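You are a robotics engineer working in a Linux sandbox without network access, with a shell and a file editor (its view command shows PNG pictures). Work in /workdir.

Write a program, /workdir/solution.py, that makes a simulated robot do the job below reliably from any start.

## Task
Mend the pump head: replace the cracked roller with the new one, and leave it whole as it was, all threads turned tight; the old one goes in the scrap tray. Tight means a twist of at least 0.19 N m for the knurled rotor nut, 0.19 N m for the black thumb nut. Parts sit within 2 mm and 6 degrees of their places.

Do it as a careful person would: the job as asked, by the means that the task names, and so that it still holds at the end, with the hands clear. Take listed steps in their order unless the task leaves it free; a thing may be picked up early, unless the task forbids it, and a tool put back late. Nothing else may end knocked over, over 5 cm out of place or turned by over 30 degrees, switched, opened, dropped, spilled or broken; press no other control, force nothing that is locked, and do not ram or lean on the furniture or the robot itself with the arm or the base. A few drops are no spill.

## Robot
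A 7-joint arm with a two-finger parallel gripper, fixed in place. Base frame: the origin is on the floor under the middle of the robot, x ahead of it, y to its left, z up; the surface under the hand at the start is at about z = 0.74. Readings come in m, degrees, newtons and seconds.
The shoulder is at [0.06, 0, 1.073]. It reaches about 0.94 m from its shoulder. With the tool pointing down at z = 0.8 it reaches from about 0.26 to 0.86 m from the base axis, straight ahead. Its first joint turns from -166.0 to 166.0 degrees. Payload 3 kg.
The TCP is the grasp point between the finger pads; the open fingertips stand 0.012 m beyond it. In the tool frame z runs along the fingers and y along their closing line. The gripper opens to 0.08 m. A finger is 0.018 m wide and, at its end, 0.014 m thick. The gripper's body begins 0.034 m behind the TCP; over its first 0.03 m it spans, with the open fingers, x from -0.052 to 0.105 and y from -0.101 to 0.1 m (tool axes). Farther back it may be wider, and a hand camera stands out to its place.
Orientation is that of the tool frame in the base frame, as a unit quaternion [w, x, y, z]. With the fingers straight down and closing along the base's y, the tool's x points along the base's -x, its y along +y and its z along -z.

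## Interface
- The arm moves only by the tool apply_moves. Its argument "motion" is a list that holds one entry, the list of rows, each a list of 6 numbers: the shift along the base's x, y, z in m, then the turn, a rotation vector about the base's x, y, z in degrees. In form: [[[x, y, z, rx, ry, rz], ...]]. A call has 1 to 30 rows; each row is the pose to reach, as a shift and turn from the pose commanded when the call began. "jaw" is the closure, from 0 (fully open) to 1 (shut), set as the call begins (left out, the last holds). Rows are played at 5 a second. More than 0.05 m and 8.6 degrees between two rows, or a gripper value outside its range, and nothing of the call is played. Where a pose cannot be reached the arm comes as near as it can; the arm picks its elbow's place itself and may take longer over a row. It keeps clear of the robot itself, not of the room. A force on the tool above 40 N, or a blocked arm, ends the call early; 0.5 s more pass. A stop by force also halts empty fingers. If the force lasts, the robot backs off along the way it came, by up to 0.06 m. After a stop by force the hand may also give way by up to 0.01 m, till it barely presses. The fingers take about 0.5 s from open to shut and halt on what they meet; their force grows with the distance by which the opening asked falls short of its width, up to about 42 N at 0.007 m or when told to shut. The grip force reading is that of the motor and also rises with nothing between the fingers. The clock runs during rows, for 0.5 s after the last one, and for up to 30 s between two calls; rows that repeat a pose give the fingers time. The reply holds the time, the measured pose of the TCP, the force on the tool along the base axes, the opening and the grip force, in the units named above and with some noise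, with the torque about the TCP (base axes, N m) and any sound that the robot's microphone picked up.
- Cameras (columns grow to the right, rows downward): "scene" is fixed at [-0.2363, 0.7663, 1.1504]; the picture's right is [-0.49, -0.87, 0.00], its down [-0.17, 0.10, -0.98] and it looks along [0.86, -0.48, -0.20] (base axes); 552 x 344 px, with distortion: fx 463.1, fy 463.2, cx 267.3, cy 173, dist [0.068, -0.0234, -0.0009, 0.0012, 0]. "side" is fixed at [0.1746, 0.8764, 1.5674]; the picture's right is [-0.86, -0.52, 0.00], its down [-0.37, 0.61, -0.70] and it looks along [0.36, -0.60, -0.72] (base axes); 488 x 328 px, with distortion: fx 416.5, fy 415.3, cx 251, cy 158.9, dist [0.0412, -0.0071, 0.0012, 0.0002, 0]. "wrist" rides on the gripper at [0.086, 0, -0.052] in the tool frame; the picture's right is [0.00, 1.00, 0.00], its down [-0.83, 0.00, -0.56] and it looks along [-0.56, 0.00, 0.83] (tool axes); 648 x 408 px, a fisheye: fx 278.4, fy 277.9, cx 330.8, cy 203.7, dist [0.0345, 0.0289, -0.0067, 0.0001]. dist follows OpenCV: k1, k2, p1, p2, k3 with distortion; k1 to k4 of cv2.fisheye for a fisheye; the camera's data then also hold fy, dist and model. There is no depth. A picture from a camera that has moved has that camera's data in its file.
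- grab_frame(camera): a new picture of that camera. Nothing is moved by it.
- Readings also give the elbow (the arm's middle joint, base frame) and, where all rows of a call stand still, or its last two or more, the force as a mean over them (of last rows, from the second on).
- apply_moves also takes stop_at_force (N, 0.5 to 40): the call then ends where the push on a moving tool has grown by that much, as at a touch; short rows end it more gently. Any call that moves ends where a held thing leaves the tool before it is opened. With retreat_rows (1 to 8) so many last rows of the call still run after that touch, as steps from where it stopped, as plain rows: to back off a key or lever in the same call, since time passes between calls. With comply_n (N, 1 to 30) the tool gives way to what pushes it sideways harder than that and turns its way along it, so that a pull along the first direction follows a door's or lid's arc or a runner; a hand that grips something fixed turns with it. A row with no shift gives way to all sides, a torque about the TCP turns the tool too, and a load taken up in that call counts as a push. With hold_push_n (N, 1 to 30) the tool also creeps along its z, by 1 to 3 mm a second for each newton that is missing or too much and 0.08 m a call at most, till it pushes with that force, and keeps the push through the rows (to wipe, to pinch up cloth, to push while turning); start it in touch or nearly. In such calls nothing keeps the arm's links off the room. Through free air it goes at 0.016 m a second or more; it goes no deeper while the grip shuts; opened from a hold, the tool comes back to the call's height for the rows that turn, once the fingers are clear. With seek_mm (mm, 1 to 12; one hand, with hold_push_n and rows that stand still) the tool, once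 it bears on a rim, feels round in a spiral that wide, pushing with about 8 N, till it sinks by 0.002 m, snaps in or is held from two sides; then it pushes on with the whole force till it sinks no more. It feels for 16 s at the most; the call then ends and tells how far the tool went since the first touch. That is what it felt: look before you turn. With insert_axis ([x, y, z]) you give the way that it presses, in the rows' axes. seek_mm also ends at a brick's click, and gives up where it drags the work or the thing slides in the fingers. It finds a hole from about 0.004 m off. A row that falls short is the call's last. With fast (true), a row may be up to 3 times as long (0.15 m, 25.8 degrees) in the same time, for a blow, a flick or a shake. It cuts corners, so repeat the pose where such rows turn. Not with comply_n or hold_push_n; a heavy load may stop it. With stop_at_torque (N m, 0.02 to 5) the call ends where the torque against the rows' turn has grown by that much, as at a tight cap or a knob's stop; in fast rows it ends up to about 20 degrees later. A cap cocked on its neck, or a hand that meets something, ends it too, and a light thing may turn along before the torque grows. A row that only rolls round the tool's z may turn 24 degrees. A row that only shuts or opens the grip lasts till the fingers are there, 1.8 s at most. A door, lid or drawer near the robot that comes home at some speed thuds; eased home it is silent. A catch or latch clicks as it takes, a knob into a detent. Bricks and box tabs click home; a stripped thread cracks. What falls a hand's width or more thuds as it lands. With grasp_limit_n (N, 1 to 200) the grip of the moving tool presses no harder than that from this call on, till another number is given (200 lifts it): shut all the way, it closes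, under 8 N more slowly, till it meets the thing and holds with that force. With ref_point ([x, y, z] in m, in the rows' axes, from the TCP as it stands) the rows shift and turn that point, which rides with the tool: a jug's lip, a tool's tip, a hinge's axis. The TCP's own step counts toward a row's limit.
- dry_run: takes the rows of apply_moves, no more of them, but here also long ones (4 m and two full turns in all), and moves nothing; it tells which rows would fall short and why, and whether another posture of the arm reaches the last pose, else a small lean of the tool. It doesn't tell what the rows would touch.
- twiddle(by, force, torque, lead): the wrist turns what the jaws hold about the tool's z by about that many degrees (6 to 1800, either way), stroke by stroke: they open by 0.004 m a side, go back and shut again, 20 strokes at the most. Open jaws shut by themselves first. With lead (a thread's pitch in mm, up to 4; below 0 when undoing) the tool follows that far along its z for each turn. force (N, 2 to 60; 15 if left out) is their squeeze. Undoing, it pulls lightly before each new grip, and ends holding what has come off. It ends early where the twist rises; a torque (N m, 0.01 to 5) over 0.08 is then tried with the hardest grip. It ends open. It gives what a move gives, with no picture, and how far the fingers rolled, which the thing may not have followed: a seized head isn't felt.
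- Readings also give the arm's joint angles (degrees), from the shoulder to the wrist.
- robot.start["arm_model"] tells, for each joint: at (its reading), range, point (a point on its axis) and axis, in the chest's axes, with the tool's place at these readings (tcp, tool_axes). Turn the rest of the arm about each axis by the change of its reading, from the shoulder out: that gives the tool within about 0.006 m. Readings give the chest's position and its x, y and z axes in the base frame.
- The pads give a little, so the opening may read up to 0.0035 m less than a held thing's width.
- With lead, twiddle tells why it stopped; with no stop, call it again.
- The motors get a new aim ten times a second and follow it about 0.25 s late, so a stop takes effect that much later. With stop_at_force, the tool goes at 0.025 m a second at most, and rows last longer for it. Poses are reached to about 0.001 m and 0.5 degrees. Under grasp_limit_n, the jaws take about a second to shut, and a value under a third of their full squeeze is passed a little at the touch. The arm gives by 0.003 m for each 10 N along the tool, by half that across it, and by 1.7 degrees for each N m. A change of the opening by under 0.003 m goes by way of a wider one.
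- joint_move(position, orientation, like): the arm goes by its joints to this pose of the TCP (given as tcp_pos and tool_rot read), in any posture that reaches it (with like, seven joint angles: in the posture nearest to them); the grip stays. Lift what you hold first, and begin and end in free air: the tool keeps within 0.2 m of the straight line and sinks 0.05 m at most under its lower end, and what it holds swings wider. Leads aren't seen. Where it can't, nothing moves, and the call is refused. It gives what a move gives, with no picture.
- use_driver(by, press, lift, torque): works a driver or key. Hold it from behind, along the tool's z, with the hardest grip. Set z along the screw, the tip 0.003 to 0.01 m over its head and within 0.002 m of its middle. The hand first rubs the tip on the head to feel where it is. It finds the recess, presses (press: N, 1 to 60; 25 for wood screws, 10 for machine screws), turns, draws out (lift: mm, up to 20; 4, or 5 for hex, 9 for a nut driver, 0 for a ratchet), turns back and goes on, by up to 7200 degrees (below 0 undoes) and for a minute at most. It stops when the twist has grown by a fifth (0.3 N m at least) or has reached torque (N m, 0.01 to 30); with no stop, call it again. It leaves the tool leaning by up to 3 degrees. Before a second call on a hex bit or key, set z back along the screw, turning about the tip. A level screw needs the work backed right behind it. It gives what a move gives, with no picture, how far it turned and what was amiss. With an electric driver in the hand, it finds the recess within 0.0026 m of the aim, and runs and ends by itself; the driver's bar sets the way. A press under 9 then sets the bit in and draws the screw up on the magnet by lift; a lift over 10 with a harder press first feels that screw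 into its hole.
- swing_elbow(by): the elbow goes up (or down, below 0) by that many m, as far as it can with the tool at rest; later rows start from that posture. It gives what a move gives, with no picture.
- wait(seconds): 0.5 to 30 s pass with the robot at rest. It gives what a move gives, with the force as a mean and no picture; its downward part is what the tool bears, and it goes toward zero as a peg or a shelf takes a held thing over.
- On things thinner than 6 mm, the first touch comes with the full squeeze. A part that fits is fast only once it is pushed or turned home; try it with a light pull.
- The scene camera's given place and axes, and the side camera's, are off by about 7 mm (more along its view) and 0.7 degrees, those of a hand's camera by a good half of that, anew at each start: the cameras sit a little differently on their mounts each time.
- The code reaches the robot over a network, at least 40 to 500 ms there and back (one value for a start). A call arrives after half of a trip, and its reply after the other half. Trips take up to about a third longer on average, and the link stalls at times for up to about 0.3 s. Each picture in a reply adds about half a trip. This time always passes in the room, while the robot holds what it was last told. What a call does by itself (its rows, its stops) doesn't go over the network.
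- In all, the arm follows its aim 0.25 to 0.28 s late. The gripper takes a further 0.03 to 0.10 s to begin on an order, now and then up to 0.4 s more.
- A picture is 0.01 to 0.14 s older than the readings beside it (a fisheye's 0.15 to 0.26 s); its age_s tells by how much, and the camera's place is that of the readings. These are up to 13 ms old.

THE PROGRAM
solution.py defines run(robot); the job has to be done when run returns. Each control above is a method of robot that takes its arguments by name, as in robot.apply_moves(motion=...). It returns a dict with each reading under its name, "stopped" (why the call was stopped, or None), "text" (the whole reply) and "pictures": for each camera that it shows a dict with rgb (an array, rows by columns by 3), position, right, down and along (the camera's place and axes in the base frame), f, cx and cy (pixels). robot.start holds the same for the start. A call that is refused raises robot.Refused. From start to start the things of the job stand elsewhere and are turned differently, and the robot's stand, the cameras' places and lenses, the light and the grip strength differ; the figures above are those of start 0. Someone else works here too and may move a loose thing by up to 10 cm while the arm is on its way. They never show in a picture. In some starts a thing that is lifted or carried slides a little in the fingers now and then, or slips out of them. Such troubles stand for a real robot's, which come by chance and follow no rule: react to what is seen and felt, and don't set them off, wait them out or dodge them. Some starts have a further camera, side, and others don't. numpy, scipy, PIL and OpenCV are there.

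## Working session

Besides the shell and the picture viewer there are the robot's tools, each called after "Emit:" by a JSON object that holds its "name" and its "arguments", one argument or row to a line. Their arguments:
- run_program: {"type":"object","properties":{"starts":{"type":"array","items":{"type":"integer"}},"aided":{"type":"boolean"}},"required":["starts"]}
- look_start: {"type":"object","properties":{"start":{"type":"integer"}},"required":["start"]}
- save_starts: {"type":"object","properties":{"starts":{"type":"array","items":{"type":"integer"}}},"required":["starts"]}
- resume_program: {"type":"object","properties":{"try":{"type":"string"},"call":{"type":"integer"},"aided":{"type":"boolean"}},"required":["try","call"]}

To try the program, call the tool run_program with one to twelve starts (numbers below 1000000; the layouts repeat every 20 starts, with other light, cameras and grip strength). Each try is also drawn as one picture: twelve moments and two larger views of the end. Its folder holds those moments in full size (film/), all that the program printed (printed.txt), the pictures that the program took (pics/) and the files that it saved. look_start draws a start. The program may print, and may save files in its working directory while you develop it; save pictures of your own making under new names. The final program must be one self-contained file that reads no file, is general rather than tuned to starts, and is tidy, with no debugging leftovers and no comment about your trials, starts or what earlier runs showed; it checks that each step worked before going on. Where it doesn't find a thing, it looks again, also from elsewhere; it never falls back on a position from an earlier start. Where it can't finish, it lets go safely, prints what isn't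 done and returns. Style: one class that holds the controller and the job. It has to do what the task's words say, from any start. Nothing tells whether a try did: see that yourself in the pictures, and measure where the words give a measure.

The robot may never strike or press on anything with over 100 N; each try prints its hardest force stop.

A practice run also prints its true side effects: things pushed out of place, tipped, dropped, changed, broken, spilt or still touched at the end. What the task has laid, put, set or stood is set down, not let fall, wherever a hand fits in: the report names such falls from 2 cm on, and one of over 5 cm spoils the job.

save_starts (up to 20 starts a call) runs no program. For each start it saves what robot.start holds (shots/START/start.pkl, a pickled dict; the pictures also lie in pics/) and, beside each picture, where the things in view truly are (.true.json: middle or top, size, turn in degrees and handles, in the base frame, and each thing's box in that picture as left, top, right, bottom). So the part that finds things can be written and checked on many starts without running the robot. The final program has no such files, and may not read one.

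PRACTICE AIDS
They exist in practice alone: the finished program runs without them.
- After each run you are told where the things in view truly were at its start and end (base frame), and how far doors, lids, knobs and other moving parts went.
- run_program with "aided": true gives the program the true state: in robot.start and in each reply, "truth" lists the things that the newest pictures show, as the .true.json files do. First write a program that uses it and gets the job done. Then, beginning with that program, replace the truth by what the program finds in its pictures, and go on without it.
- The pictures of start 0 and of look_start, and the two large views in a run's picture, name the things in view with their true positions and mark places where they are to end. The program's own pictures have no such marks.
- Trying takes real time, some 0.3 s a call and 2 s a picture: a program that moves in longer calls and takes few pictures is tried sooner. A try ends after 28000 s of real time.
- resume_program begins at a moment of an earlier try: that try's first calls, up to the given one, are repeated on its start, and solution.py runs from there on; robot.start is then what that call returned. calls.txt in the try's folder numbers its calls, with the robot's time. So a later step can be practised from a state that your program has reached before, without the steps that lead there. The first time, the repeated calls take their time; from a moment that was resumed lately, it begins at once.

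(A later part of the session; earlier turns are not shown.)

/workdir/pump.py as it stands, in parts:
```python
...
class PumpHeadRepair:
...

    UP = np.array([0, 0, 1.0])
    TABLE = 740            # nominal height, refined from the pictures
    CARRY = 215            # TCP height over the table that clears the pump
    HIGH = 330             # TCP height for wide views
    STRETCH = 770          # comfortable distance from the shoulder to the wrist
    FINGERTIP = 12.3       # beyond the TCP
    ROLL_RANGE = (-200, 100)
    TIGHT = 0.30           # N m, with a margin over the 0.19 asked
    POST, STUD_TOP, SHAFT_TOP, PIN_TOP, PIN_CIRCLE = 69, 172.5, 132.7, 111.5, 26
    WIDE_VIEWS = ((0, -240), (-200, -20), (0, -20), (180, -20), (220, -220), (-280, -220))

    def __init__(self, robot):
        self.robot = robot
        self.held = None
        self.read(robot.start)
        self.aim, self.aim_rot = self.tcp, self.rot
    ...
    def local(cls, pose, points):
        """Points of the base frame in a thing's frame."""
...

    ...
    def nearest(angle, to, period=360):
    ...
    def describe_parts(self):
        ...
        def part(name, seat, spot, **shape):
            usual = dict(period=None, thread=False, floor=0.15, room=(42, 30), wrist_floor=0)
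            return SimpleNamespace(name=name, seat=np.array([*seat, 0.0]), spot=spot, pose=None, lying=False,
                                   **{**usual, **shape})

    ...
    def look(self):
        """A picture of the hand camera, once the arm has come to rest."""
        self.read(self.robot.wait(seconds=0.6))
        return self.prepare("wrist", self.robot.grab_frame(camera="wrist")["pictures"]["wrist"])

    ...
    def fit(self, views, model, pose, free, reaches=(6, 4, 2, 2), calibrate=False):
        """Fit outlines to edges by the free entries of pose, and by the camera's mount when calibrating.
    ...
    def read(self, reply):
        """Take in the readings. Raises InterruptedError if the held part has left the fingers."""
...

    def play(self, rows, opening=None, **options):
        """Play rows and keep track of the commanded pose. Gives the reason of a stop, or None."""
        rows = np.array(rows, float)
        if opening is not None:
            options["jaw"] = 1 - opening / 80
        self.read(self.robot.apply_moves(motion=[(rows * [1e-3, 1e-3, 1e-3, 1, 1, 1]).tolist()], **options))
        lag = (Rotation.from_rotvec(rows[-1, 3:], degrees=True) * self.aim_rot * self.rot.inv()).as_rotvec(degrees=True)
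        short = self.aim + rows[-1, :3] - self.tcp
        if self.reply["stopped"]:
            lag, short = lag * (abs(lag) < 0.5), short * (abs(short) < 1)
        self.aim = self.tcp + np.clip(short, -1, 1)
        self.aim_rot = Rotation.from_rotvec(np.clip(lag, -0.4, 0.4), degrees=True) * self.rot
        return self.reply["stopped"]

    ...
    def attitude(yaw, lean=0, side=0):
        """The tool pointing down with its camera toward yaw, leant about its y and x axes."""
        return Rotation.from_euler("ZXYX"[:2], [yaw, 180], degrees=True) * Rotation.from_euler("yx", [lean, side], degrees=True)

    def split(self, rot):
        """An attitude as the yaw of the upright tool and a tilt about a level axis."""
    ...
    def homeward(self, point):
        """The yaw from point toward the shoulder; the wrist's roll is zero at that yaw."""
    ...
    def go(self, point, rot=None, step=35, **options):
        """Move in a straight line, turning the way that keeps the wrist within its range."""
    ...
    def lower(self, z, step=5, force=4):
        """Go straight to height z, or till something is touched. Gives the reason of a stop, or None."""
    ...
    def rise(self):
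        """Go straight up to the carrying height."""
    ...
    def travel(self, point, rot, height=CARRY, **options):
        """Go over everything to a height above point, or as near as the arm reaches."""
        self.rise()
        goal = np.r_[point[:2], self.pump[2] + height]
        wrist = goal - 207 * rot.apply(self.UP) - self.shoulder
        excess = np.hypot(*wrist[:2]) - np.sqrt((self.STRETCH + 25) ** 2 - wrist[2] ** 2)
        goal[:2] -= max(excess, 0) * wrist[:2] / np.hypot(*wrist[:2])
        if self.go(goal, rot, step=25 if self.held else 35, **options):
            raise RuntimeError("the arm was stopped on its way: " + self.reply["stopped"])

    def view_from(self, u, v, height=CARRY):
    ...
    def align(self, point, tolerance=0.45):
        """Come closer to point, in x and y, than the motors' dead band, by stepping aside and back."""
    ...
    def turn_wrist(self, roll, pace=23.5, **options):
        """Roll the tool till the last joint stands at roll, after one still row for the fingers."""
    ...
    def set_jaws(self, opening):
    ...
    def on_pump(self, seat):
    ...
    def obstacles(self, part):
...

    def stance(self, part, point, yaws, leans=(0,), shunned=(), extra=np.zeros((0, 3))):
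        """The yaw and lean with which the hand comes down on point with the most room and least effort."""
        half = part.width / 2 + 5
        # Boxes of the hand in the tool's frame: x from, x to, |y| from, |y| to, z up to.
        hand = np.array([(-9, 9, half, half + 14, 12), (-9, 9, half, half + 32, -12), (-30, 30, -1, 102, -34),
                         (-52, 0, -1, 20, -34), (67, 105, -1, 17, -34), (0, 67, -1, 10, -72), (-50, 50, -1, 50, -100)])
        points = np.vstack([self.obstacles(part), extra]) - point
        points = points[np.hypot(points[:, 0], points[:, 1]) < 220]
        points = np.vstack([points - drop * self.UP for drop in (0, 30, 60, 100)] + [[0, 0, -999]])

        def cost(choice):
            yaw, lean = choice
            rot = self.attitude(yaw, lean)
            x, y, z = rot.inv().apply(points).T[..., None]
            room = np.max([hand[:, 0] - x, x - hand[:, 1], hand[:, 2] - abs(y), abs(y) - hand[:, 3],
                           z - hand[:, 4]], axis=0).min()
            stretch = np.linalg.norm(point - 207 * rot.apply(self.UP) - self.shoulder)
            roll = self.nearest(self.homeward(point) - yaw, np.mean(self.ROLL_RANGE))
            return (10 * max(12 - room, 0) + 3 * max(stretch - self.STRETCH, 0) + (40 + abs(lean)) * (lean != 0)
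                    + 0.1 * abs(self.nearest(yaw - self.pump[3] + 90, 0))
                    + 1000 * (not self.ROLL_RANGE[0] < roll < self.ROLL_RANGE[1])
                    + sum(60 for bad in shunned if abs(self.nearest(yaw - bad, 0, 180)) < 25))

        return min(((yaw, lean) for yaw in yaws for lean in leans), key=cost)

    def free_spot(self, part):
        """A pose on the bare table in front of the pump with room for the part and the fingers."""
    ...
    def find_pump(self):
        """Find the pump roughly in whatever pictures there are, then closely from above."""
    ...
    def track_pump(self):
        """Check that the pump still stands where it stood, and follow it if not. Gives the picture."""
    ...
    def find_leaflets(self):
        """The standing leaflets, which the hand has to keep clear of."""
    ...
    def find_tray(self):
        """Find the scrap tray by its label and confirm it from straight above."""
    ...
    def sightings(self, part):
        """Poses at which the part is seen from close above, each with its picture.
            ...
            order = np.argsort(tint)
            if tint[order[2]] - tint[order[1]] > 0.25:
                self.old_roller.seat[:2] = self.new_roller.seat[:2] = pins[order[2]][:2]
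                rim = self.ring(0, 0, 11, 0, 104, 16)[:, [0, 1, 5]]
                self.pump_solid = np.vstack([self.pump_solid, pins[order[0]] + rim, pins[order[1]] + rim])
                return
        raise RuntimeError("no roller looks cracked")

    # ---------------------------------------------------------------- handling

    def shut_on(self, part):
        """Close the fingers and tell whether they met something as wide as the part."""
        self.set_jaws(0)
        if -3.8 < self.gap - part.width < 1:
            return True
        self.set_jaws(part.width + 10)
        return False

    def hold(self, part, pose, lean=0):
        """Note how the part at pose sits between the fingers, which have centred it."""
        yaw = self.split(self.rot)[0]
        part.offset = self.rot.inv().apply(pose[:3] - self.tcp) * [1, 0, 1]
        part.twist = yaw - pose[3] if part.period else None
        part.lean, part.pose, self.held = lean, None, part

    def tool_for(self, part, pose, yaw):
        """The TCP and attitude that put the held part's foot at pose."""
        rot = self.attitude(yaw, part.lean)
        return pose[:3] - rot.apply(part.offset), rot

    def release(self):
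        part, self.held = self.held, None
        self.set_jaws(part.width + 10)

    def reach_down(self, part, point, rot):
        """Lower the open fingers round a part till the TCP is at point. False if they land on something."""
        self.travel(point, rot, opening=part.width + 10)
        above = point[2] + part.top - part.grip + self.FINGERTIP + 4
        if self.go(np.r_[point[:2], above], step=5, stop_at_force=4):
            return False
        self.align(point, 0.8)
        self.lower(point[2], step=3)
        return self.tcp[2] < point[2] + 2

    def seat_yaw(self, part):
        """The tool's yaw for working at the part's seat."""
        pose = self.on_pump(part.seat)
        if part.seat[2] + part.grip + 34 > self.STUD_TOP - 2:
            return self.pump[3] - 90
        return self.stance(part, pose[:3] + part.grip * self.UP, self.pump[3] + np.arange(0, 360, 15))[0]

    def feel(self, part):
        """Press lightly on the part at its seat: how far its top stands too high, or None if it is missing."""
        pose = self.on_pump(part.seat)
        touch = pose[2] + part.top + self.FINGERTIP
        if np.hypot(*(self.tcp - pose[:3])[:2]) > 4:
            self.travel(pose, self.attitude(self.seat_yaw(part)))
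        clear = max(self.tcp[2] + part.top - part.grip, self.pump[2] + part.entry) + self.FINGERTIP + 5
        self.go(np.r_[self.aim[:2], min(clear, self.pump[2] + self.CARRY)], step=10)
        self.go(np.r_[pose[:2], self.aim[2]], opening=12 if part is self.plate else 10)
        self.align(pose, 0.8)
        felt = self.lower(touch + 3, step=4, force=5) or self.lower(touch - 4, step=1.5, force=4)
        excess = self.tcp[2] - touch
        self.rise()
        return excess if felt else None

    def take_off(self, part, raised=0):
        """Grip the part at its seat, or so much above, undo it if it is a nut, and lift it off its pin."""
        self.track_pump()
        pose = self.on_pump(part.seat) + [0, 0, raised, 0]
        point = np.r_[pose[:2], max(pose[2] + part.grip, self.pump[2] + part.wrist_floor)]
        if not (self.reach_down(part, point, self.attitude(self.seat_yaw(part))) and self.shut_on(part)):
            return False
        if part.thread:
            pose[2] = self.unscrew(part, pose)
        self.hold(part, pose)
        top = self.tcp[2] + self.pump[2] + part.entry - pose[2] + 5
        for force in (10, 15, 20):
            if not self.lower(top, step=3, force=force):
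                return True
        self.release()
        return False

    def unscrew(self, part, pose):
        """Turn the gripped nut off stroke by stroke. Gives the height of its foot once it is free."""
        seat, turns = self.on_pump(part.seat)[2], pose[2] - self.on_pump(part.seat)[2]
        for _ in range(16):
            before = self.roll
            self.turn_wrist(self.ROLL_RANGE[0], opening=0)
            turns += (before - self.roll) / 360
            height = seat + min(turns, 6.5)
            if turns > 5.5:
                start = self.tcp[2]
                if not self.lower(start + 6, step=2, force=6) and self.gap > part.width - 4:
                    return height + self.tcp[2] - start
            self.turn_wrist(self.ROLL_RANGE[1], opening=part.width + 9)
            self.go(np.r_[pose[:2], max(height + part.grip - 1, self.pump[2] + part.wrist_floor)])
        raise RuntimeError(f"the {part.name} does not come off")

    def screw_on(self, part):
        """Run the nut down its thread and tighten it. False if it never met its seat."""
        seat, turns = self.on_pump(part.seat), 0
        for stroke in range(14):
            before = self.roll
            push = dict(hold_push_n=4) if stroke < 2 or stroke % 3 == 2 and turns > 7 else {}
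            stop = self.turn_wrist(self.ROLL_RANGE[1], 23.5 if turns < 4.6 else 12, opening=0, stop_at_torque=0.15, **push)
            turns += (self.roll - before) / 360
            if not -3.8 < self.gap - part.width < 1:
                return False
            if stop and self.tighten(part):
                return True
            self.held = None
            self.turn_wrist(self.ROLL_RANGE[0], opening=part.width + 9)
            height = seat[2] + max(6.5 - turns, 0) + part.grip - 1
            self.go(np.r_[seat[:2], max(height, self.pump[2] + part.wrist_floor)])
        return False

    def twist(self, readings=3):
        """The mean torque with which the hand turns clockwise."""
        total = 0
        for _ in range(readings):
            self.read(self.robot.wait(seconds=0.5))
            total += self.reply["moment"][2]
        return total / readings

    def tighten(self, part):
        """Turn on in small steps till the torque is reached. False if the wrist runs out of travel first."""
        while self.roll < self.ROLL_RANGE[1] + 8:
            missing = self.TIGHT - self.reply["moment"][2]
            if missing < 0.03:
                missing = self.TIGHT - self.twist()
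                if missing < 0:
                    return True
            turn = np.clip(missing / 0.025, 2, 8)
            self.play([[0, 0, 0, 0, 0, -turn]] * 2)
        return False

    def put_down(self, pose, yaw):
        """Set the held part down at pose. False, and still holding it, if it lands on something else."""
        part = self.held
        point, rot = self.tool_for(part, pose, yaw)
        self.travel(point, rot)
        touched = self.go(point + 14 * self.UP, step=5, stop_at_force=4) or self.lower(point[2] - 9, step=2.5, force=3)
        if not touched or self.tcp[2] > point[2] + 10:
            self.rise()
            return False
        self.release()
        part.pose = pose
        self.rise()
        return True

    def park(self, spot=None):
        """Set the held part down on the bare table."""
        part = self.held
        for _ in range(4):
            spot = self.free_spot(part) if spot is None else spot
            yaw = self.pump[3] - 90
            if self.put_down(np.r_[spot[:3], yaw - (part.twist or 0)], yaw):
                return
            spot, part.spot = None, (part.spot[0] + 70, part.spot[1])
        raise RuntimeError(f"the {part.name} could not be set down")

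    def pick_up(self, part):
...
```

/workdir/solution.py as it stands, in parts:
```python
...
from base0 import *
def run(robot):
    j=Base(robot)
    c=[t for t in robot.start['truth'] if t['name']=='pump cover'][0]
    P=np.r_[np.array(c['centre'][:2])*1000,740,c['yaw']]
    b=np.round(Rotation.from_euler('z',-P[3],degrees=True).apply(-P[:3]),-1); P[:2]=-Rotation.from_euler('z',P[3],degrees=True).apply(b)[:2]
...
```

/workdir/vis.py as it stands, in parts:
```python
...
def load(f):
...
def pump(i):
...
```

View /workdir/runs/007_start3/film.png

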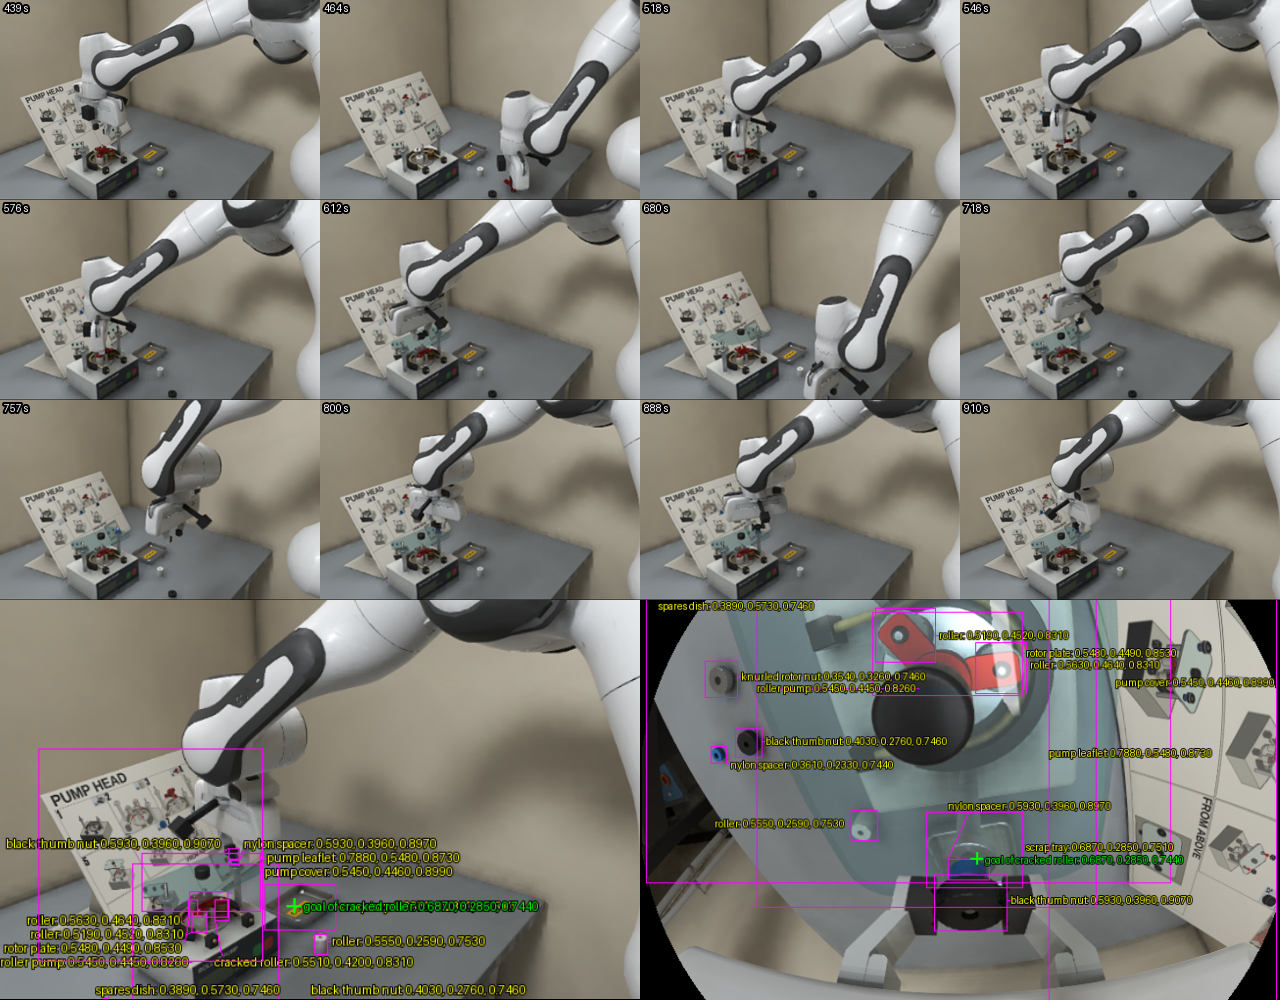

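```bash
cd /workdir; cp pump.py old/pump_v0.py; python3 - <<'EOF'
s=open('pump.py').read()
s=s.replace('''        return Rotation.from_euler("ZXYX"[:2], [yaw, 180], degrees=True) * Rotation.from_euler("yx", [lean, side], degrees=True)
''','''        return Rotation.from_euler("ZXY", [yaw, 180, lean], degrees=True) * Rotation.from_euler("x", side, degrees=True)
''')
s=s.replace('''spot=spot, pose=None, lying=False,
                                   **{**usual, **shape})''','''spot=spot, pose=None,
                                   **{**usual, **shape})''')
s=s.replace(''', shunned=(), extra=np.zeros((0, 3))):''',''', shunned=()):''')
s=s.replace('''np.vstack([self.obstacles(part), extra]) - point''','''self.obstacles(part) - point''')
s=s.replace('''        if self.go(goal, rot, step=25 if self.held else 35, **options):
            raise RuntimeError("the arm was stopped on its way: " + self.reply["stopped"])
''','''        stop = self.go(goal, rot, step=25 if self.held else 35, **options)
        if stop:
            self.pause()
            raise RuntimeError("the arm was stopped on its way: " + stop)
''')
s=s.replace('''        self.read(self.robot.wait(seconds=0.6))
        return self.prepare''','''        self.pause()
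        return self.prepare''')
s=s.replace('''    def play(self, rows, opening=None, **options):''','''    def pause(self):
        self.read(self.robot.wait(seconds=0.6))

    def play(self, rows, opening=None, **options):''')
i=s.index('    # ---------------------------------------------------------------- handling')
s=s[:i]+'''    # ---------------------------------------------------------------- handling

    def grips(self, part):
        """Whether the shut fingers stand as far apart as the part is wide."""
        return -3.8 < self.gap - part.width < 1

    def grasp(self, part, point, rot):
        """Lower the open fingers round a part till the TCP is at point, and shut them. False if they miss it."""
        above = point[2] + part.top - part.grip + self.FINGERTIP + 4
        if self.go(np.r_[point[:2], above], rot, step=5, stop_at_force=4):
            return False
        self.align(point, 0.8)
        self.lower(point[2], step=3)
        if self.tcp[2] > point[2] + 2:
            return False
        self.set_jaws(0)
        if self.grips(part):
            return True
        self.release(part)
        return False

    def hold(self, part, pose, lean=0):
        """Note how the part at pose sits between the fingers, which have centred it."""
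        part.offset = self.rot.inv().apply(pose[:3] - self.tcp) * [1, 0, 1]
        part.twist = self.split(self.rot)[0] - pose[3] if part.period else 0
        part.lean, part.pose, self.held = lean, None, part

    def tool_for(self, part, pose, yaw):
        """The TCP and attitude that put the held part's foot at pose."""
        rot = self.attitude(yaw, part.lean)
        return pose[:3] - rot.apply(part.offset), rot

    def release(self, part):
        self.held = None
        self.set_jaws(part.width + 10)

    def seat_yaw(self, part):
        """The tool's yaw for working at the part's seat; down between the posts the hand needs room."""
        if part.seat[2] + part.grip + 34 > self.STUD_TOP - 2:
            return self.pump[3] - 90
        point = self.on_pump(part.seat)[:3] + part.grip * self.UP
        return self.stance(part, point, self.pump[3] + np.arange(0, 360, 15))[0]

    def feel(self, part):
        """Press lightly on the part at its seat: how far its top stands too high, or None if it is missing."""
        pose = self.on_pump(part.seat)
        touch = pose[2] + part.top + self.FINGERTIP
        if np.hypot(*(self.tcp - pose[:3])[:2]) > 4 or self.tcp[2] > self.pump[2] + self.CARRY - 5:
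            self.travel(pose, self.attitude(self.seat_yaw(part)))
        else:
            self.go(self.aim + (part.top - part.grip + self.FINGERTIP + 12) * self.UP, step=10)
        self.go(np.r_[pose[:2], self.aim[2]], opening=12 if part is self.plate else 10)
        self.align(pose, 0.8)
        felt = self.lower(touch + 3, step=4, force=5) or self.lower(touch - 4, step=1.5, force=4)
        excess = self.tcp[2] - touch
        self.rise()
        return excess if felt else None

    def take_off(self, part, raised=0):
        """Grip the part at its seat, or so much above, undo it if it is a nut, and lift it off its pin."""
        self.track_pump()
        pose = self.on_pump(part.seat) + [0, 0, raised, 0]
        point = np.r_[pose[:2], max(pose[2] + part.grip, self.pump[2] + part.wrist_floor)]
        rot = self.attitude(self.seat_yaw(part))
        self.travel(point, rot, opening=part.width + 10)
        if not self.grasp(part, point, rot):
            return False
        if part.thread:
            pose[2] = self.unscrew(part, raised)
        self.hold(part, pose)
        free = self.tcp[2] + self.pump[2] + part.entry - pose[2] + 5
        for force in (10, 15, 20):
            if not self.lower(free, step=3, force=force):
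                return True
            self.align(self.tool_for(part, pose, self.split(self.rot)[0])[0])
        self.release(part)
        return False

    def regrip(self, part, turns_out, roll):
        """Open, roll the wrist back and follow a nut that stands so many turns above its seat."""
        seat = self.on_pump(part.seat)
        self.held = None
        self.turn_wrist(roll, opening=part.width + 9)
        height = seat[2] + np.clip(turns_out, 0, self.THREAD) + part.grip - 1
        self.go(np.r_[seat[:2], max(height, self.pump[2] + part.wrist_floor)])

    def unscrew(self, part, turns):
        """Turn the gripped nut off stroke by stroke. Gives the height of its foot once it is free."""
        for _ in range(16):
            before = self.roll
            self.turn_wrist(self.ROLL_RANGE[0], opening=0)
            turns += (before - self.roll) / 360
            if turns > self.THREAD - 1:
                start = self.tcp[2]
                if not self.lower(start + 6, step=2, force=6) and self.grips(part):
                    return self.on_pump(part.seat)[2] + min(turns, self.THREAD) + self.tcp[2] - start
            self.regrip(part, turns, self.ROLL_RANGE[1])
        raise RuntimeError(f"the {part.name} does not come off")

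    def screw_on(self, part):
        """Run the gripped nut down its thread and tighten it. False if it never gets tight."""
        turns = 0
        for stroke in range(14):
            before = self.roll
            push = dict(hold_push_n=4) if stroke < 2 or (stroke % 3 == 2 and turns > self.THREAD) else {}
            stop = self.turn_wrist(self.ROLL_RANGE[1], 23.5 if turns < self.THREAD - 1.9 else 12, opening=0,
                                   stop_at_torque=0.15, **push)
            if not self.grips(part):
                return False
            if stop and self.tighten():
                return True
            turns += (self.roll - before) / 360
            self.regrip(part, self.THREAD - turns, self.ROLL_RANGE[0])
        return False

    def twist(self, readings=3):
        """The mean torque with which the hand turns clockwise."""
        total = 0
        for _ in range(readings):
            self.pause()
            total += self.reply["moment"][2]
        return total / readings

    def tighten(self):
        """Turn on in small steps till the torque is reached. False if the wrist runs out of travel first."""
        while self.roll < self.ROLL_RANGE[1] + 8:
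            missing = self.TIGHT - self.reply["moment"][2]
            if missing < 0.03:
                missing = self.TIGHT - self.twist()
                if missing < 0:
                    return True
            self.play([[0, 0, 0, 0, 0, -np.clip(missing / 0.025, 2, 8)]] * 2)
        return False

    def pinned(self):
        """Whether something keeps the held part from moving sideways, either way."""
        here = self.aim
        stops = [self.go(here + self.rot.apply([0, 2.5 * side, 0]), step=1, stop_at_force=3) for side in (1, -1)]
        self.go(here)
        return all(stops)

    def insert(self, part):
        """Thread the held part onto its pin and lower it till it rests. False if it does not go on."""
        self.track_pump()
        pose, yaw = self.on_pump(part.seat), self.seat_yaw(part)
        if part.thread:
            yaw = self.homeward(pose) - self.ROLL_RANGE[0] - 3
        elif part.period:
            yaw = self.nearest(pose[3] + part.twist, yaw, part.period)
        point, rot = self.tool_for(part, pose, yaw)
        entry = point[2] + part.entry - part.seat[2]
        rest = point[2] + (self.THREAD + 2.5 if part.thread else 1.5)
        self.travel(point, rot)
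        if not self.go(np.r_[point[:2], entry + 7], rot, step=5, stop_at_force=4):
            self.align(point)
            if not self.lower(max(entry - 5, point[2] + 2), step=1.5, force=3):
                self.lower(point[2] - 4, step=2.5, force=5)
        for _ in range(3):
            if self.tcp[2] < rest:
                return True
            if self.tcp[2] < entry - 5:
                self.settle(part, rest)
                return True
            if part is self.cover:
                return False
            self.play([[0] * 6] * 5, hold_push_n=8, seek_mm=3)
            if part.thread and self.tcp[2] > rest and self.pinned():
                return True
        return False

    def settle(self, part, rest):
        """Push a part that is on its pin the rest of the way, rocking it so that the holes of the plate meet theirs."""
        for turn in (0, 2, -4, 6, -8, 4):
            self.play([[0, 0, 0, 0, 0, turn * share / 8 * (part is self.plate)] for share in range(9)], hold_push_n=6)
            if self.tcp[2] < rest:
                return

    def put_down(self, pose, yaw):
        """Set the held part down at pose. False, and still holding it, if it lands on something else."""
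        part = self.held
        point, rot = self.tool_for(part, pose, yaw)
        self.travel(point, rot)
        self.go(point + 60 * self.UP, step=20)
        touched = self.go(point + 14 * self.UP, step=5, stop_at_force=4) or self.lower(point[2] - 9, step=2.5, force=3)
        landed = touched and self.tcp[2] < point[2] + 10
        if landed:
            self.release(part)
            part.pose = pose
        self.rise()
        return landed

    def park(self, spot=None):
        """Set the held part down on the bare table."""
        part, yaw = self.held, self.pump[3] - 90
        for _ in range(4):
            spot = self.free_spot(part) if spot is None else spot
            if self.put_down(np.r_[spot[:3], yaw - part.twist], yaw):
                return
            spot, part.spot = None, (part.spot[0] + 70, part.spot[1])
        raise RuntimeError(f"the {part.name} could not be set down")

    def discard(self):
        """Stand the held part in the scrap tray."""
        part, shunned = self.held, []
        for _ in range(4):
            self.find_tray()
            pose = self.tray + [0, 0, 4, 0]
            yaw, part.lean = self.stance(part, pose[:3] + part.grip * self.UP, self.pump[3] + np.arange(0, 360, 15),
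                                         (0, -8, -15, 10), shunned)
            if self.put_down(pose, yaw):
                return
            shunned.append(yaw)
        raise RuntimeError(f"the {part.name} could not be put in the scrap tray")

    def approach(self, part, shunned):
        """Find the part on the table and hover close over it. Gives its pose and the tool's yaw and lean."""
        for rough, view in self.sightings(part):
            if part.period:
                yaws = rough[3] + self.seat_yaw(part) - self.on_pump(part.seat)[3] + np.arange(0, 360, part.period)
            else:
                yaws = self.pump[3] + np.arange(0, 360, 15)
            yaw, lean = self.stance(part, rough[:3] + part.grip * self.UP, yaws, (0, -8, -15, 10, 20, 30), shunned)
            self.travel(rough, self.attitude(yaw, lean), opening=part.width + 10)
            self.go(rough[:3] + (part.grip + 55) * self.UP, step=5, stop_at_force=4)
            free = (0, 1, 2, 3) if part.period else (0, 1, 2)
            pose, quality = self.fit([view, self.look()], part.outline, rough, free)
            if quality > 0.5 and -3 < pose[2] - self.pump[2] < 8:
                return pose, yaw + pose[3] - rough[3], lean
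        raise RuntimeError(f"the {part.name} was not found")

    def pick_up(self, part):
        """Take the part from the table, upright in the hand."""
        shunned = []
        for _ in range(8):
            part.pose, yaw, lean = self.approach(part, shunned)
            if self.grasp(part, part.pose[:3] + (part.grip + abs(lean) / 10) * self.UP, self.attitude(yaw, lean)):
                self.hold(part, part.pose, lean)
                self.rise()
                if not lean:
                    return
                self.park()
            else:
                shunned.append(yaw)
        raise RuntimeError(f"the {part.name} could not be picked up")

    # ---------------------------------------------------------------- the job

    def remove(self, part):
        """Take a part off the pump. The cracked roller goes in the scrap tray, the others on the table."""
        spot = None if part is self.old_roller else self.free_spot(part)
        raised = 0
        for _ in range(6):
            try:
                if raised is None:
                    self.pick_up(part)
                elif not self.take_off(part, raised):
                    raised = self.feel(part)
                    continue
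                return self.discard() if part is self.old_roller else self.park(spot)
            except InterruptedError as slip:
                print(slip)
                raised = self.feel(part)
        raise RuntimeError(f"the {part.name} could not be taken off")

    def install(self, part):
        """Put a part from the table on its seat, tight if it is a nut, and check its height there."""
        raised = None
        for _ in range(6):
            try:
                if raised is not None and self.take_off(part, raised):
                    self.park()
                self.pick_up(part)
                if not self.insert(part):
                    self.park()
                    raised = None
                    continue
                fast = not part.thread or self.screw_on(part)
                self.release(part)
            except InterruptedError as slip:
                print(slip)
                fast = not part.thread
            raised = self.feel(part)
            if fast and raised is not None and abs(raised) < 1.5:
                part.pose = None
                return
        raise RuntimeError(f"the {part.name} could not be put in its place")

    def survey(self):
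        """Find the pump and what stands round it."""
        self.find_pump()
        self.find_leaflets()
        self.find_tray()
        self.new_roller.pose, _ = next(self.sightings(self.new_roller), (None, None))
        if self.new_roller.pose is None:
            raise RuntimeError("the new roller was not found")

    def withdraw(self):
        """Set down whatever is still in the hand and lift the hand clear."""
        try:
            if self.held:
                self.park()
            self.rise()
            self.go(np.r_[self.aim[:2], max(self.aim[2], self.TABLE + self.HIGH)])
        except (RuntimeError, InterruptedError, self.robot.Refused) as trouble:
            print("While withdrawing:", trouble)

    def run(self):
        outer = [*self.thumb_nuts, *self.spacers, self.cover, self.rotor_nut]
        steps = [("find the pump, the scrap tray and the new roller", self.survey)]
        steps += [(f"take off the {part.name}", self.remove, part) for part in outer]
        steps += [("find the rotor's angle", self.find_rotor_angle),
                  ("take off the rotor plate", self.remove, self.plate),
                  ("find the cracked roller", self.find_cracked_roller),
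                  ("put the cracked roller in the scrap tray", self.remove, self.old_roller)]
        steps += [(f"fit the {part.name}", self.install, part) for part in (self.new_roller, self.plate, *outer[::-1])]
        try:
            while steps:
                _, action, *arguments = steps[0]
                action(*arguments)
                del steps[0]
            print("The pump head is mended.")
        except (RuntimeError, InterruptedError, self.robot.Refused) as trouble:
            print(f"Stopped: {trouble}. Not done: " + "; ".join(step[0] for step in steps) + ".")
        self.withdraw()


def run(robot):
    PumpHeadRepair(robot).run()
'''
s=s.replace('''    TIGHT = 0.30 ''','''    THREAD = 6.5           # turns, of 1 mm each, from a nut's seat to the end of its thread
    TIGHT = 0.30 ''')
open('pump.py','w').write(s)
EOF
cat > dev.py <<'EOF'
"""Development wrapper: logs what the program does to log.txt."""
import numpy as np, time, traceback, functools, inspect
np.set_printoptions(precision=1,suppress=True,linewidth=200)
NAMES={'thumb nut':'black thumb nut','spacer':'nylon spacer','cover':'pump cover','rotor nut':'knurled rotor nut','rotor plate':'rotor plate','new roller':'roller','cracked roller':'cracked roller'}
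def short(v):
    if hasattr(v,'name') and hasattr(v,'seat'): return v.name
    if isinstance(v,dict): return 'view'
    if isinstance(v,(tuple,list)): return '('+', '.join(short(x) for x in v[:4])+')'
    if isinstance(v,np.ndarray): return str(v) if v.size<8 else 'arr'
    if isinstance(v,(float,np.floating)): return f'{v:.2f}'
    if hasattr(v,'as_quat'): return 'rot'
    return str(v)[:80]
class Proxy:
    def __init__(s,rb): s.rb=rb; s.start=rb.start; s.Refused=rb.Refused; s.n=0; s.job=None; s.f=open('log.txt','w',buffering=1); s.t=0; s.depth=0; s.truth=rb.start.get('truth'); s.pic=0
    def log(s,*a): print(f'{s.n:4d} {s.t:6.1f}',' '*s.depth,*a,file=s.f)
    def __getattr__(s,name):
        def call(**kw):
            r=getattr(s.rb,name)(**kw); s.n+=1; s.t=r.get('time_s',s.t); j=s.job
            if r.get('truth'): s.truth=r['truth']
            if name=='grab_frame':
                s.pic+=1; s.log('. picture',s.pic)
                if r.get('truth') and j.held:
                    p=j.held; c=[t for t in r['truth'] if t['name']==NAMES[p.name]]
                    if c:
                        t=min(c,key=lambda t:np.linalg.norm(1000*np.array(t['centre'])-j.tcp))
                        foot=np.r_[1000*np.array(t['centre'][:2]),1000*t['foot_top_z'][0]]
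                        s.log('T inhand',p.name,'true',j.rot.inv().apply(foot-j.tcp),'believed',p.offset,'tilt',t['tilt'],'twist',f"{j.nearest(j.split(j.rot)[0]-t['yaw']-p.twist,0,p.period or 360):.1f}")
                return r
            p=1000*np.array(r['tcp_pos']); loc=j.local(j.pump,p) if j is not None and j.pump is not None else p
            st=(r['stopped'] or '').replace('stopped in row','r').replace('the force on the tool changed by as much as was asked','TOUCH').replace("; the commanded pose now lies on the row's line, as far along as the tool got",'')
            o={k:round(v,2) for k,v in kw.items() if k!='motion' and not isinstance(v,list)}
            snd=[l for l in r['text'].split('\n') if l.lower().startswith(('sound','heard'))]
            s.log('.',name[:5],len(kw['motion'][0]) if 'motion' in kw else '',o or '',loc,f"j7={r['joint angles'][6]:.0f} F={np.array(r.get('mean force',r['ft_force']))} Mz={r['moment'][2]} w={r['grip_width']*1000:.1f}",st[:260],snd or '')
            return r
        return call
TRACE='survey find_pump calibrate track_pump find_leaflets find_tray find_rotor_angle find_cracked_roller free_spot stance fit candidates grasp feel take_off unscrew screw_on tighten twist pinned insert settle put_down park discard approach pick_up remove install withdraw'.split()
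def wrap(cls,extra=()):
    class Dev(cls): pass
    for name in TRACE+list(extra):
        if not hasattr(cls,name): continue
        def make(name):
            def f(self,*a,**k):
                px=self.robot; quiet=name in('fit','stance','candidates','twist')
                if not quiet: px.log('>',name,*[short(x) for x in a])
                px.depth+=1; t=time.process_time()
                try: r=getattr(cls,name)(self,*a,**k)
                except BaseException as e:
                    px.depth-=1; px.log('!',name,repr(e)); raise
                px.depth-=1; px.log('<',name,*[x.name for x in a if hasattr(x,'seat')],'=',short(r),f'cpu {time.process_time()-t:.1f}')
                if name in('calibrate','track_pump'): px.log('pump',self.pump,'mount',self.mount) if name=='calibrate' else px.log('pump',self.pump)
                if name=='find_leaflets': px.log('leaflets',[self.local(self.pump,p[:3]) for p in self.leaflets])
                if name=='find_tray': px.log('tray',self.tray,self.local(self.pump,self.tray[:3]))
                if name=='find_rotor_angle': px.log('rotor',self.plate.seat)
                if name=='find_cracked_roller': px.log('cracked',self.old_roller.seat)
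                if name=='approach' and px.truth:
                    c=[t for t in px.truth if t['name']==NAMES[a[0].name]]
                    if c:
                        t=min(c,key=lambda t:np.linalg.norm(1000*np.array(t['centre'][:2])-r[0][:2]))
                        px.log('T approach',a[0].name,'err',r[0][:3]-np.r_[1000*np.array(t['centre'][:2]),1000*t['foot_top_z'][0]],f"yaw err {self.nearest(r[0][3]-t['yaw'],0,a[0].period or 360):.1f}",'tilt',t['tilt'])
                return r
            return f
        setattr(Dev,name,make(name))
    return Dev
def start(cls,robot,extra=()):
    px=Proxy(robot); job=wrap(cls,extra)(px); px.job=job; return job
def run(cls,robot,extra=()):
    job=start(cls,robot,extra)
    try: job.run()
    except Exception: traceback.print_exc(); job.robot.log(traceback.format_exc())
EOF
cat > mkdev.sh <<'EOF'
#!/bin/bash
# solution.py = the program + the logging wrapper
cd /workdir
python3 - <<'PY'
s=open('pump.py').read()
i=s.index('def run(robot):')
open('solution.py','w').write(s[:i]+'def run(robot):\n    import sys; sys.path.insert(0,"/workdir"); import dev\n    dev.run(PumpHeadRepair,robot)\n')
PY
EOF
chmod +x mkdev.sh; ./mkdev.sh; python3 -m pyflakes pump.py 2>/dev/null; python3 - <<'EOF'
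import pickle,sys
sys.path.insert(0,'/workdir')
import pump,numpy as np
st=pickle.load(open('/workdir/shots/3/start.pkl','rb'))
print(st.keys()); print(st['arm_model'])
print({k:(v if k!='rgb' else v.shape) for k,v in st['pictures']['wrist'].items()})
class R: start=st; Refused=Exception
j=pump.PumpHeadRepair(R); print(j.shoulder, j.split(j.rot), j.homeward(j.tcp), j.roll)
EOF
```

```text
dict_keys(['stopped', 'text', 'time_s', 'tcp_pos', 'tool_rot', 'ft_force', 'moment', 'grip_width', 'grasp_force', 'joint angles', 'elbow', 'chest position', 'chest axes', 'pictures', 'arm_model'])
{'at': [22.0, -23.86, 1.32, 133.71, 0.57, 70.14, 23.0], 'range': [[-164.0, 164.0], [-99.0, 99.0], [-164.0, 164.0], [6.0, 174.0], [-164.0, 164.0], [-33.0, 179.0], [-209.0, 119.0]], 'point': [[0.06, 0.0, 0.0], [0.06, 0.0, 0.0], [-0.0585, -0.0479, 0.289], [0.0107, -0.0179, 0.3224], [0.3686, 0.135, 0.2695], [0.3686, 0.135, 0.2695], [0.4496, 0.1694, 0.1625]], 'axis': [[0.0, 0.0, 1.0], [-0.3746, 0.9272, 0.0], [-0.375, -0.1515, 0.9146], [-0.394, 0.9191, -0.0093], [0.8657, 0.3677, -0.3397], [-0.3909, 0.9204, 0.0], [0.0001, 0.0, -1.0]], 'slides': [False, False, False, False, False, False, False], 'tcp': [0.4496, 0.1694, 0.0625], 'tool_axes': [[-1.0, -0.0002, -0.0001], [-0.0002, 1.0, 0.0], [0.0001, 0.0, -1.0]]}
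{'position': array([0.3633, 0.1693, 1.1876]), 'right': array([-1.3e-03,  1.0e+00,  7.0e-04]), 'down': array([8.265e-01, 7.000e-04, 5.630e-01]), 'along': array([ 0.563 ,  0.0014, -0.8265]), 'f': 278.4, 'cx': 330.8, 'cy': 203.7, 'fy': 277.9, 'dist': array([ 0.0345,  0.0289, -0.0067,  0.0001]), 'model': 'fisheye', 'age_s': 0.168, 'rgb': (408, 648, 3)}
[  60.     0.  1072.7] (np.float64(180.0), array([ 0., -0.,  0.])) -156.49497997669988 23.0
```

Emit:
{"name": "run_program", "arguments": {
  "starts": [0,3,7],
  "aided": true
}}

```text
start 0: the program ran to its end; ended at 634 s after 309 calls; force stops 0; side effects: none; picture: runs/012_start0/film.png
truly, at the start (base frame, m): roller middle [0.634, 0.464, 0.831], turned -45.0 degrees; roller middle [0.59, 0.452, 0.831], turned -45.0 degrees; roller middle [0.463, 0.345, 0.753], turned 147.0 degrees; rotor plate middle [0.619, 0.449, 0.853], turned -45.0 degrees; pump cover middle [0.615, 0.445, 0.899], turned -45.0 degrees; nylon spacer middle [0.566, 0.494, 0.897], turned -45.0 degrees; nylon spacer middle [0.664, 0.397, 0.897], turned -45.0 degrees; knurled rotor nut middle [0.615, 0.445, 0.868], turned -45.0 degrees; black thumb nut middle [0.566, 0.494, 0.907], turned -45.0 degrees; black thumb nut middle [0.664, 0.397, 0.907], turned -45.0 degrees; cracked roller middle [0.622, 0.42, 0.831], turned -45.0 degrees; scrap top [0.702, 0.193, 0.744], turned -57.0 degrees
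truly, at the end (base frame, m): roller middle [0.633, 0.463, 0.831], turned -45.0 degrees; roller middle [0.59, 0.452, 0.831], turned -45.0 degrees; roller middle [0.463, 0.345, 0.753], turned 147.0 degrees; rotor plate middle [0.618, 0.449, 0.853], turned -45.0 degrees; pump cover middle [0.332, 0.424, 0.751], turned -45.0 degrees; nylon spacer middle [0.516, 0.197, 0.744], turned -45.0 degrees; nylon spacer middle [0.565, 0.15, 0.744], turned -49.0 degrees; knurled rotor nut middle [0.513, 0.301, 0.746], turned 122.0 degrees; black thumb nut middle [0.416, 0.297, 0.746], turned 41.0 degrees; black thumb nut middle [0.468, 0.249, 0.746], turned 47.0 degrees; cracked roller middle [0.621, 0.42, 0.831], turned -45.0 degrees; scrap top [0.702, 0.193, 0.744], turned -57.0 degrees; roller pump middle [0.615, 0.445, 0.826], turned -45.0 degrees; pump leaflet middle [0.729, 0.608, 0.873], turned -44.0 degrees; spares dish middle [0.46, 0.573, 0.746], turned -39.0 degrees; scrap tray middle [0.702, 0.193, 0.751], turned -57.0 degrees
Stopped: the rotor plate could not be taken off. Not done: take off the rotor plate; find the cracked roller; put the cracked roller in the scrap tray; fit the new roller; fit the rotor plate; fit the rotor nut; fit the cover; fit the spacer; fit the spacer; fit the thumb nut; fit the thumb nut.

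start 3: the program ran to its end; ended at 3235 s after 1871 calls; force stops 0; side effects: none; picture: runs/012_start3/film.png
truly, at the start (base frame, m): roller middle [0.563, 0.464, 0.831], turned -45.0 degrees; roller middle [0.519, 0.452, 0.831], turned -45.0 degrees; roller middle [0.555, 0.259, 0.753], turned 39.0 degrees; rotor plate middle [0.548, 0.449, 0.853], turned -45.0 degrees; pump cover middle [0.544, 0.445, 0.899], turned -45.0 degrees; nylon spacer middle [0.496, 0.494, 0.897], turned -45.0 degrees; nylon spacer middle [0.593, 0.397, 0.897], turned -45.0 degrees; knurled rotor nut middle [0.544, 0.445, 0.868], turned -45.0 degrees; black thumb nut middle [0.496, 0.494, 0.907], turned -45.0 degrees; black thumb nut middle [0.593, 0.397, 0.907], turned -45.0 degrees; cracked roller middle [0.551, 0.42, 0.831], turned -45.0 degrees; scrap top [0.687, 0.285, 0.744], turned -41.0 degrees
truly, at the end (base frame, m): roller middle [0.564, 0.464, 0.831], turned -46.0 degrees; roller middle [0.52, 0.452, 0.831], turned -46.0 degrees; roller middle [0.551, 0.42, 0.831], turned 127.0 degrees; rotor plate middle [0.548, 0.449, 0.853], turned -47.0 degrees; pump cover middle [0.545, 0.446, 0.899], turned -46.0 degrees; nylon spacer middle [0.497, 0.494, 0.897], turned -46.0 degrees; nylon spacer middle [0.592, 0.395, 0.897], turned -54.0 degrees; knurled rotor nut middle [0.545, 0.445, 0.868], turned -137.0 degrees; black thumb nut middle [0.497, 0.495, 0.907], turned -108.0 degrees; black thumb nut middle [0.593, 0.395, 0.907], turned -130.0 degrees; cracked roller middle [0.689, 0.287, 0.757], turned -135.0 degrees; scrap top [0.687, 0.285, 0.744], turned -41.0 degrees; roller pump middle [0.545, 0.445, 0.826], turned -46.0 degrees; spares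 dish middle [0.389, 0.573, 0.746], turned -39.0 degrees; pump leaflet middle [0.788, 0.548, 0.873], turned -32.0 degrees; scrap tray middle [0.687, 0.285, 0.751], turned -41.0 degrees
The pump head is mended.

start 7: the program ran to its end; ended at 3125 s after 1835 calls; force stops 1, the hardest at 40 N; side effects: none; picture: runs/012_start7/film.png
truly, at the start (base frame, m): roller middle [0.563, 0.464, 0.831], turned -45.0 degrees; roller middle [0.519, 0.452, 0.831], turned -45.0 degrees; roller middle [0.274, 0.603, 0.753], turned 174.0 degrees; rotor plate middle [0.548, 0.449, 0.853], turned -45.0 degrees; pump cover middle [0.544, 0.445, 0.899], turned -45.0 degrees; nylon spacer middle [0.496, 0.494, 0.897], turned -45.0 degrees; nylon spacer middle [0.593, 0.397, 0.897], turned -45.0 degrees; knurled rotor nut middle [0.544, 0.445, 0.868], turned -45.0 degrees; black thumb nut middle [0.496, 0.494, 0.907], turned -45.0 degrees; black thumb nut middle [0.593, 0.397, 0.907], turned -45.0 degrees; cracked roller middle [0.551, 0.42, 0.831], turned -45.0 degrees; scrap top [0.716, 0.289, 0.744], turned -74.0 degrees
truly, at the end (base frame, m): roller middle [0.565, 0.462, 0.831], turned -47.0 degrees; roller middle [0.521, 0.452, 0.831], turned -47.0 degrees; roller middle [0.552, 0.419, 0.831], turned -96.0 degrees; rotor plate middle [0.547, 0.439, 0.853], turned -167.0 degrees; pump cover middle [0.546, 0.445, 0.899], turned -46.0 degrees; nylon spacer middle [0.498, 0.494, 0.897], turned -27.0 degrees; knurled rotor nut middle [0.546, 0.444, 0.868], turned -138.0 degrees; black thumb nut middle [0.499, 0.494, 0.907], turned -122.0 degrees; black thumb nut middle [0.593, 0.394, 0.907], turned -104.0 degrees; cracked roller middle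 [0.715, 0.289, 0.757], turned -135.0 degrees; scrap top [0.716, 0.289, 0.744], turned -74.0 degrees; roller pump middle [0.546, 0.444, 0.826], turned -47.0 degrees; spares dish middle [0.389, 0.573, 0.746], turned -39.0 degrees; pump leaflet middle [0.747, 0.623, 0.873], turned -55.0 degrees; scrap tray middle [0.716, 0.289, 0.751], turned -74.0 degrees
The pump head is mended.
```

```bash
cd /workdir; grep -v ' \. ' runs/012_start0/log.txt | cut -c1-170 | head -75; echo ...; grep -n 'remove rotor plate' runs/012_start0/log.txt
```

```text
   0    0.0  > survey
   0    0.0   > find_pump
   3    7.1    > calibrate [616.  440.1 740.  312. ]
  24   35.8     < fit = ([614.9 440.7 740.  315. ], 0.41) cpu 0.0
  24   35.8     < fit = ([615.3 445.4 740.  314.8], 0.92) cpu 0.3
  24   35.8     < fit = ([615.3 445.5 739.3 314.9], 0.92) cpu 0.5
  24   35.8    < calibrate = True cpu 1.0
  24   35.8    pump [615.3 445.5 739.3 314.9] mount [ 2.5  1.9 -7.4 -0.4  0.1  0.2]
  24   35.8   < find_pump = None cpu 3.5
  24   35.8   > find_leaflets
  30   45.5   < find_leaflets = None cpu 1.1
  30   45.5   leaflets [array([-757.4,  230.6,    0. ]), array([ 97.5, -61.4,   0. ])]
  30   45.5   > find_tray
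  36   53.6   < find_tray = None cpu 0.2
  36   53.6   tray [702.3 193.5 739.3 120. ] [ 240. -116.    0.]
  39   58.3   < candidates new roller = ([462.3 345.  739.3   0. ]) cpu 0.3
  42   62.2   < candidates new roller = ([462.3 345.  739.3   0. ]) cpu 0.0
  42   62.2   < fit = ([462.8 344.6 739.3   0. ], 0.92) cpu 0.0
  42   62.2  < survey = None cpu 5.1
  42   62.2  > remove thumb nut
  42   62.2   > free_spot thumb nut
  45   65.4   < free_spot thumb nut = [415.9 297.2 739.3 314.9] cpu 0.1
  45   65.4   > take_off thumb nut 0
  45   65.4    > track_pump
  48   69.6     < fit = ([615.2 445.4 739.3 314.8], 0.81) cpu 0.0
  48   69.6    < track_pump = view cpu 0.0
  48   69.6    pump [615.3 445.5 739.3 314.9]
  49   71.5    > grasp thumb nut [566.7 494.4 914.3] rot
  52   77.1    < grasp thumb nut = True cpu 0.0
  52   77.1    > unscrew thumb nut 0
  79  154.3    < unscrew thumb nut = 912.34 cpu 0.1
  80  155.7   < take_off thumb nut = True cpu 0.2
  80  155.7   > park [415.9 297.2 739.3 314.9]
  80  155.7    > put_down [415.9 297.2 739.3 224.9] 224.85
  88  176.7    < put_down = True cpu 0.0
  88  176.7   < park = None cpu 0.0
  88  176.7  < remove thumb nut = None cpu 0.3
  88  176.7  > remove thumb nut
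  88  176.7   > free_spot thumb nut
  91  179.5   < free_spot thumb nut = [467.4 248.2 739.3 314.9] cpu 0.1
  91  179.5   > take_off thumb nut 0
  91  179.5    > track_pump
  94  183.7     < fit = ([614.4 446.3 739.3 315. ], 0.83) cpu 0.0
  94  183.7    < track_pump = view cpu 0.0
  94  183.7    pump [614.4 446.3 739.3 315. ]
  95  185.6    > grasp thumb nut [663.2 397.5 914.3] rot
  98  191.1    < grasp thumb nut = True cpu 0.0
  98  191.1    > unscrew thumb nut 0
 125  266.5    < unscrew thumb nut = 913.06 cpu 0.1
 126  267.9   < take_off thumb nut = True cpu 0.2
 126  267.9   > park [467.4 248.2 739.3 314.9]
 126  267.9    > put_down [467.4 248.2 739.3 225. ] 225.00
 134  289.3    < put_down = True cpu 0.0
 134  289.3   < park = None cpu 0.0
 134  289.3  < remove thumb nut = None cpu 0.3
 134  289.3  > remove spacer
 134  289.3   > free_spot spacer
 137  291.8   < free_spot spacer = [515.8 197.  739.3 315. ] cpu 0.1
 137  291.8   > take_off spacer 0
 137  291.8    > track_pump
 140  296.1     < fit = ([614.9 445.4 739.3 314.7], 0.81) cpu 0.0
 140  296.1    < track_pump = view cpu 0.0
 140  296.1    pump [614.9 445.4 739.3 314.7]
 141  298.1    > grasp spacer [566.4 494.4 905.8] rot
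 145  305.3    < grasp spacer = True cpu 0.0
 146  308.1   < take_off spacer = True cpu 0.1
 146  308.1   > park [515.8 197.  739.3 315. ]
 146  308.1    > put_down [515.8 197.  739.3 224.7] 224.69
 153  326.6    < put_down = True cpu 0.0
 153  326.6   < park = None cpu 0.0
 153  326.6  < remove spacer = None cpu 0.2
 153  326.6  > remove spacer
 153  326.6   > free_spot spacer
 156  329.2   < free_spot spacer = [564.8 149.  739.3 314.7] cpu 0.1
 156  329.2   > take_off spacer 0
...
363: 237  510.6  > remove rotor plate
```

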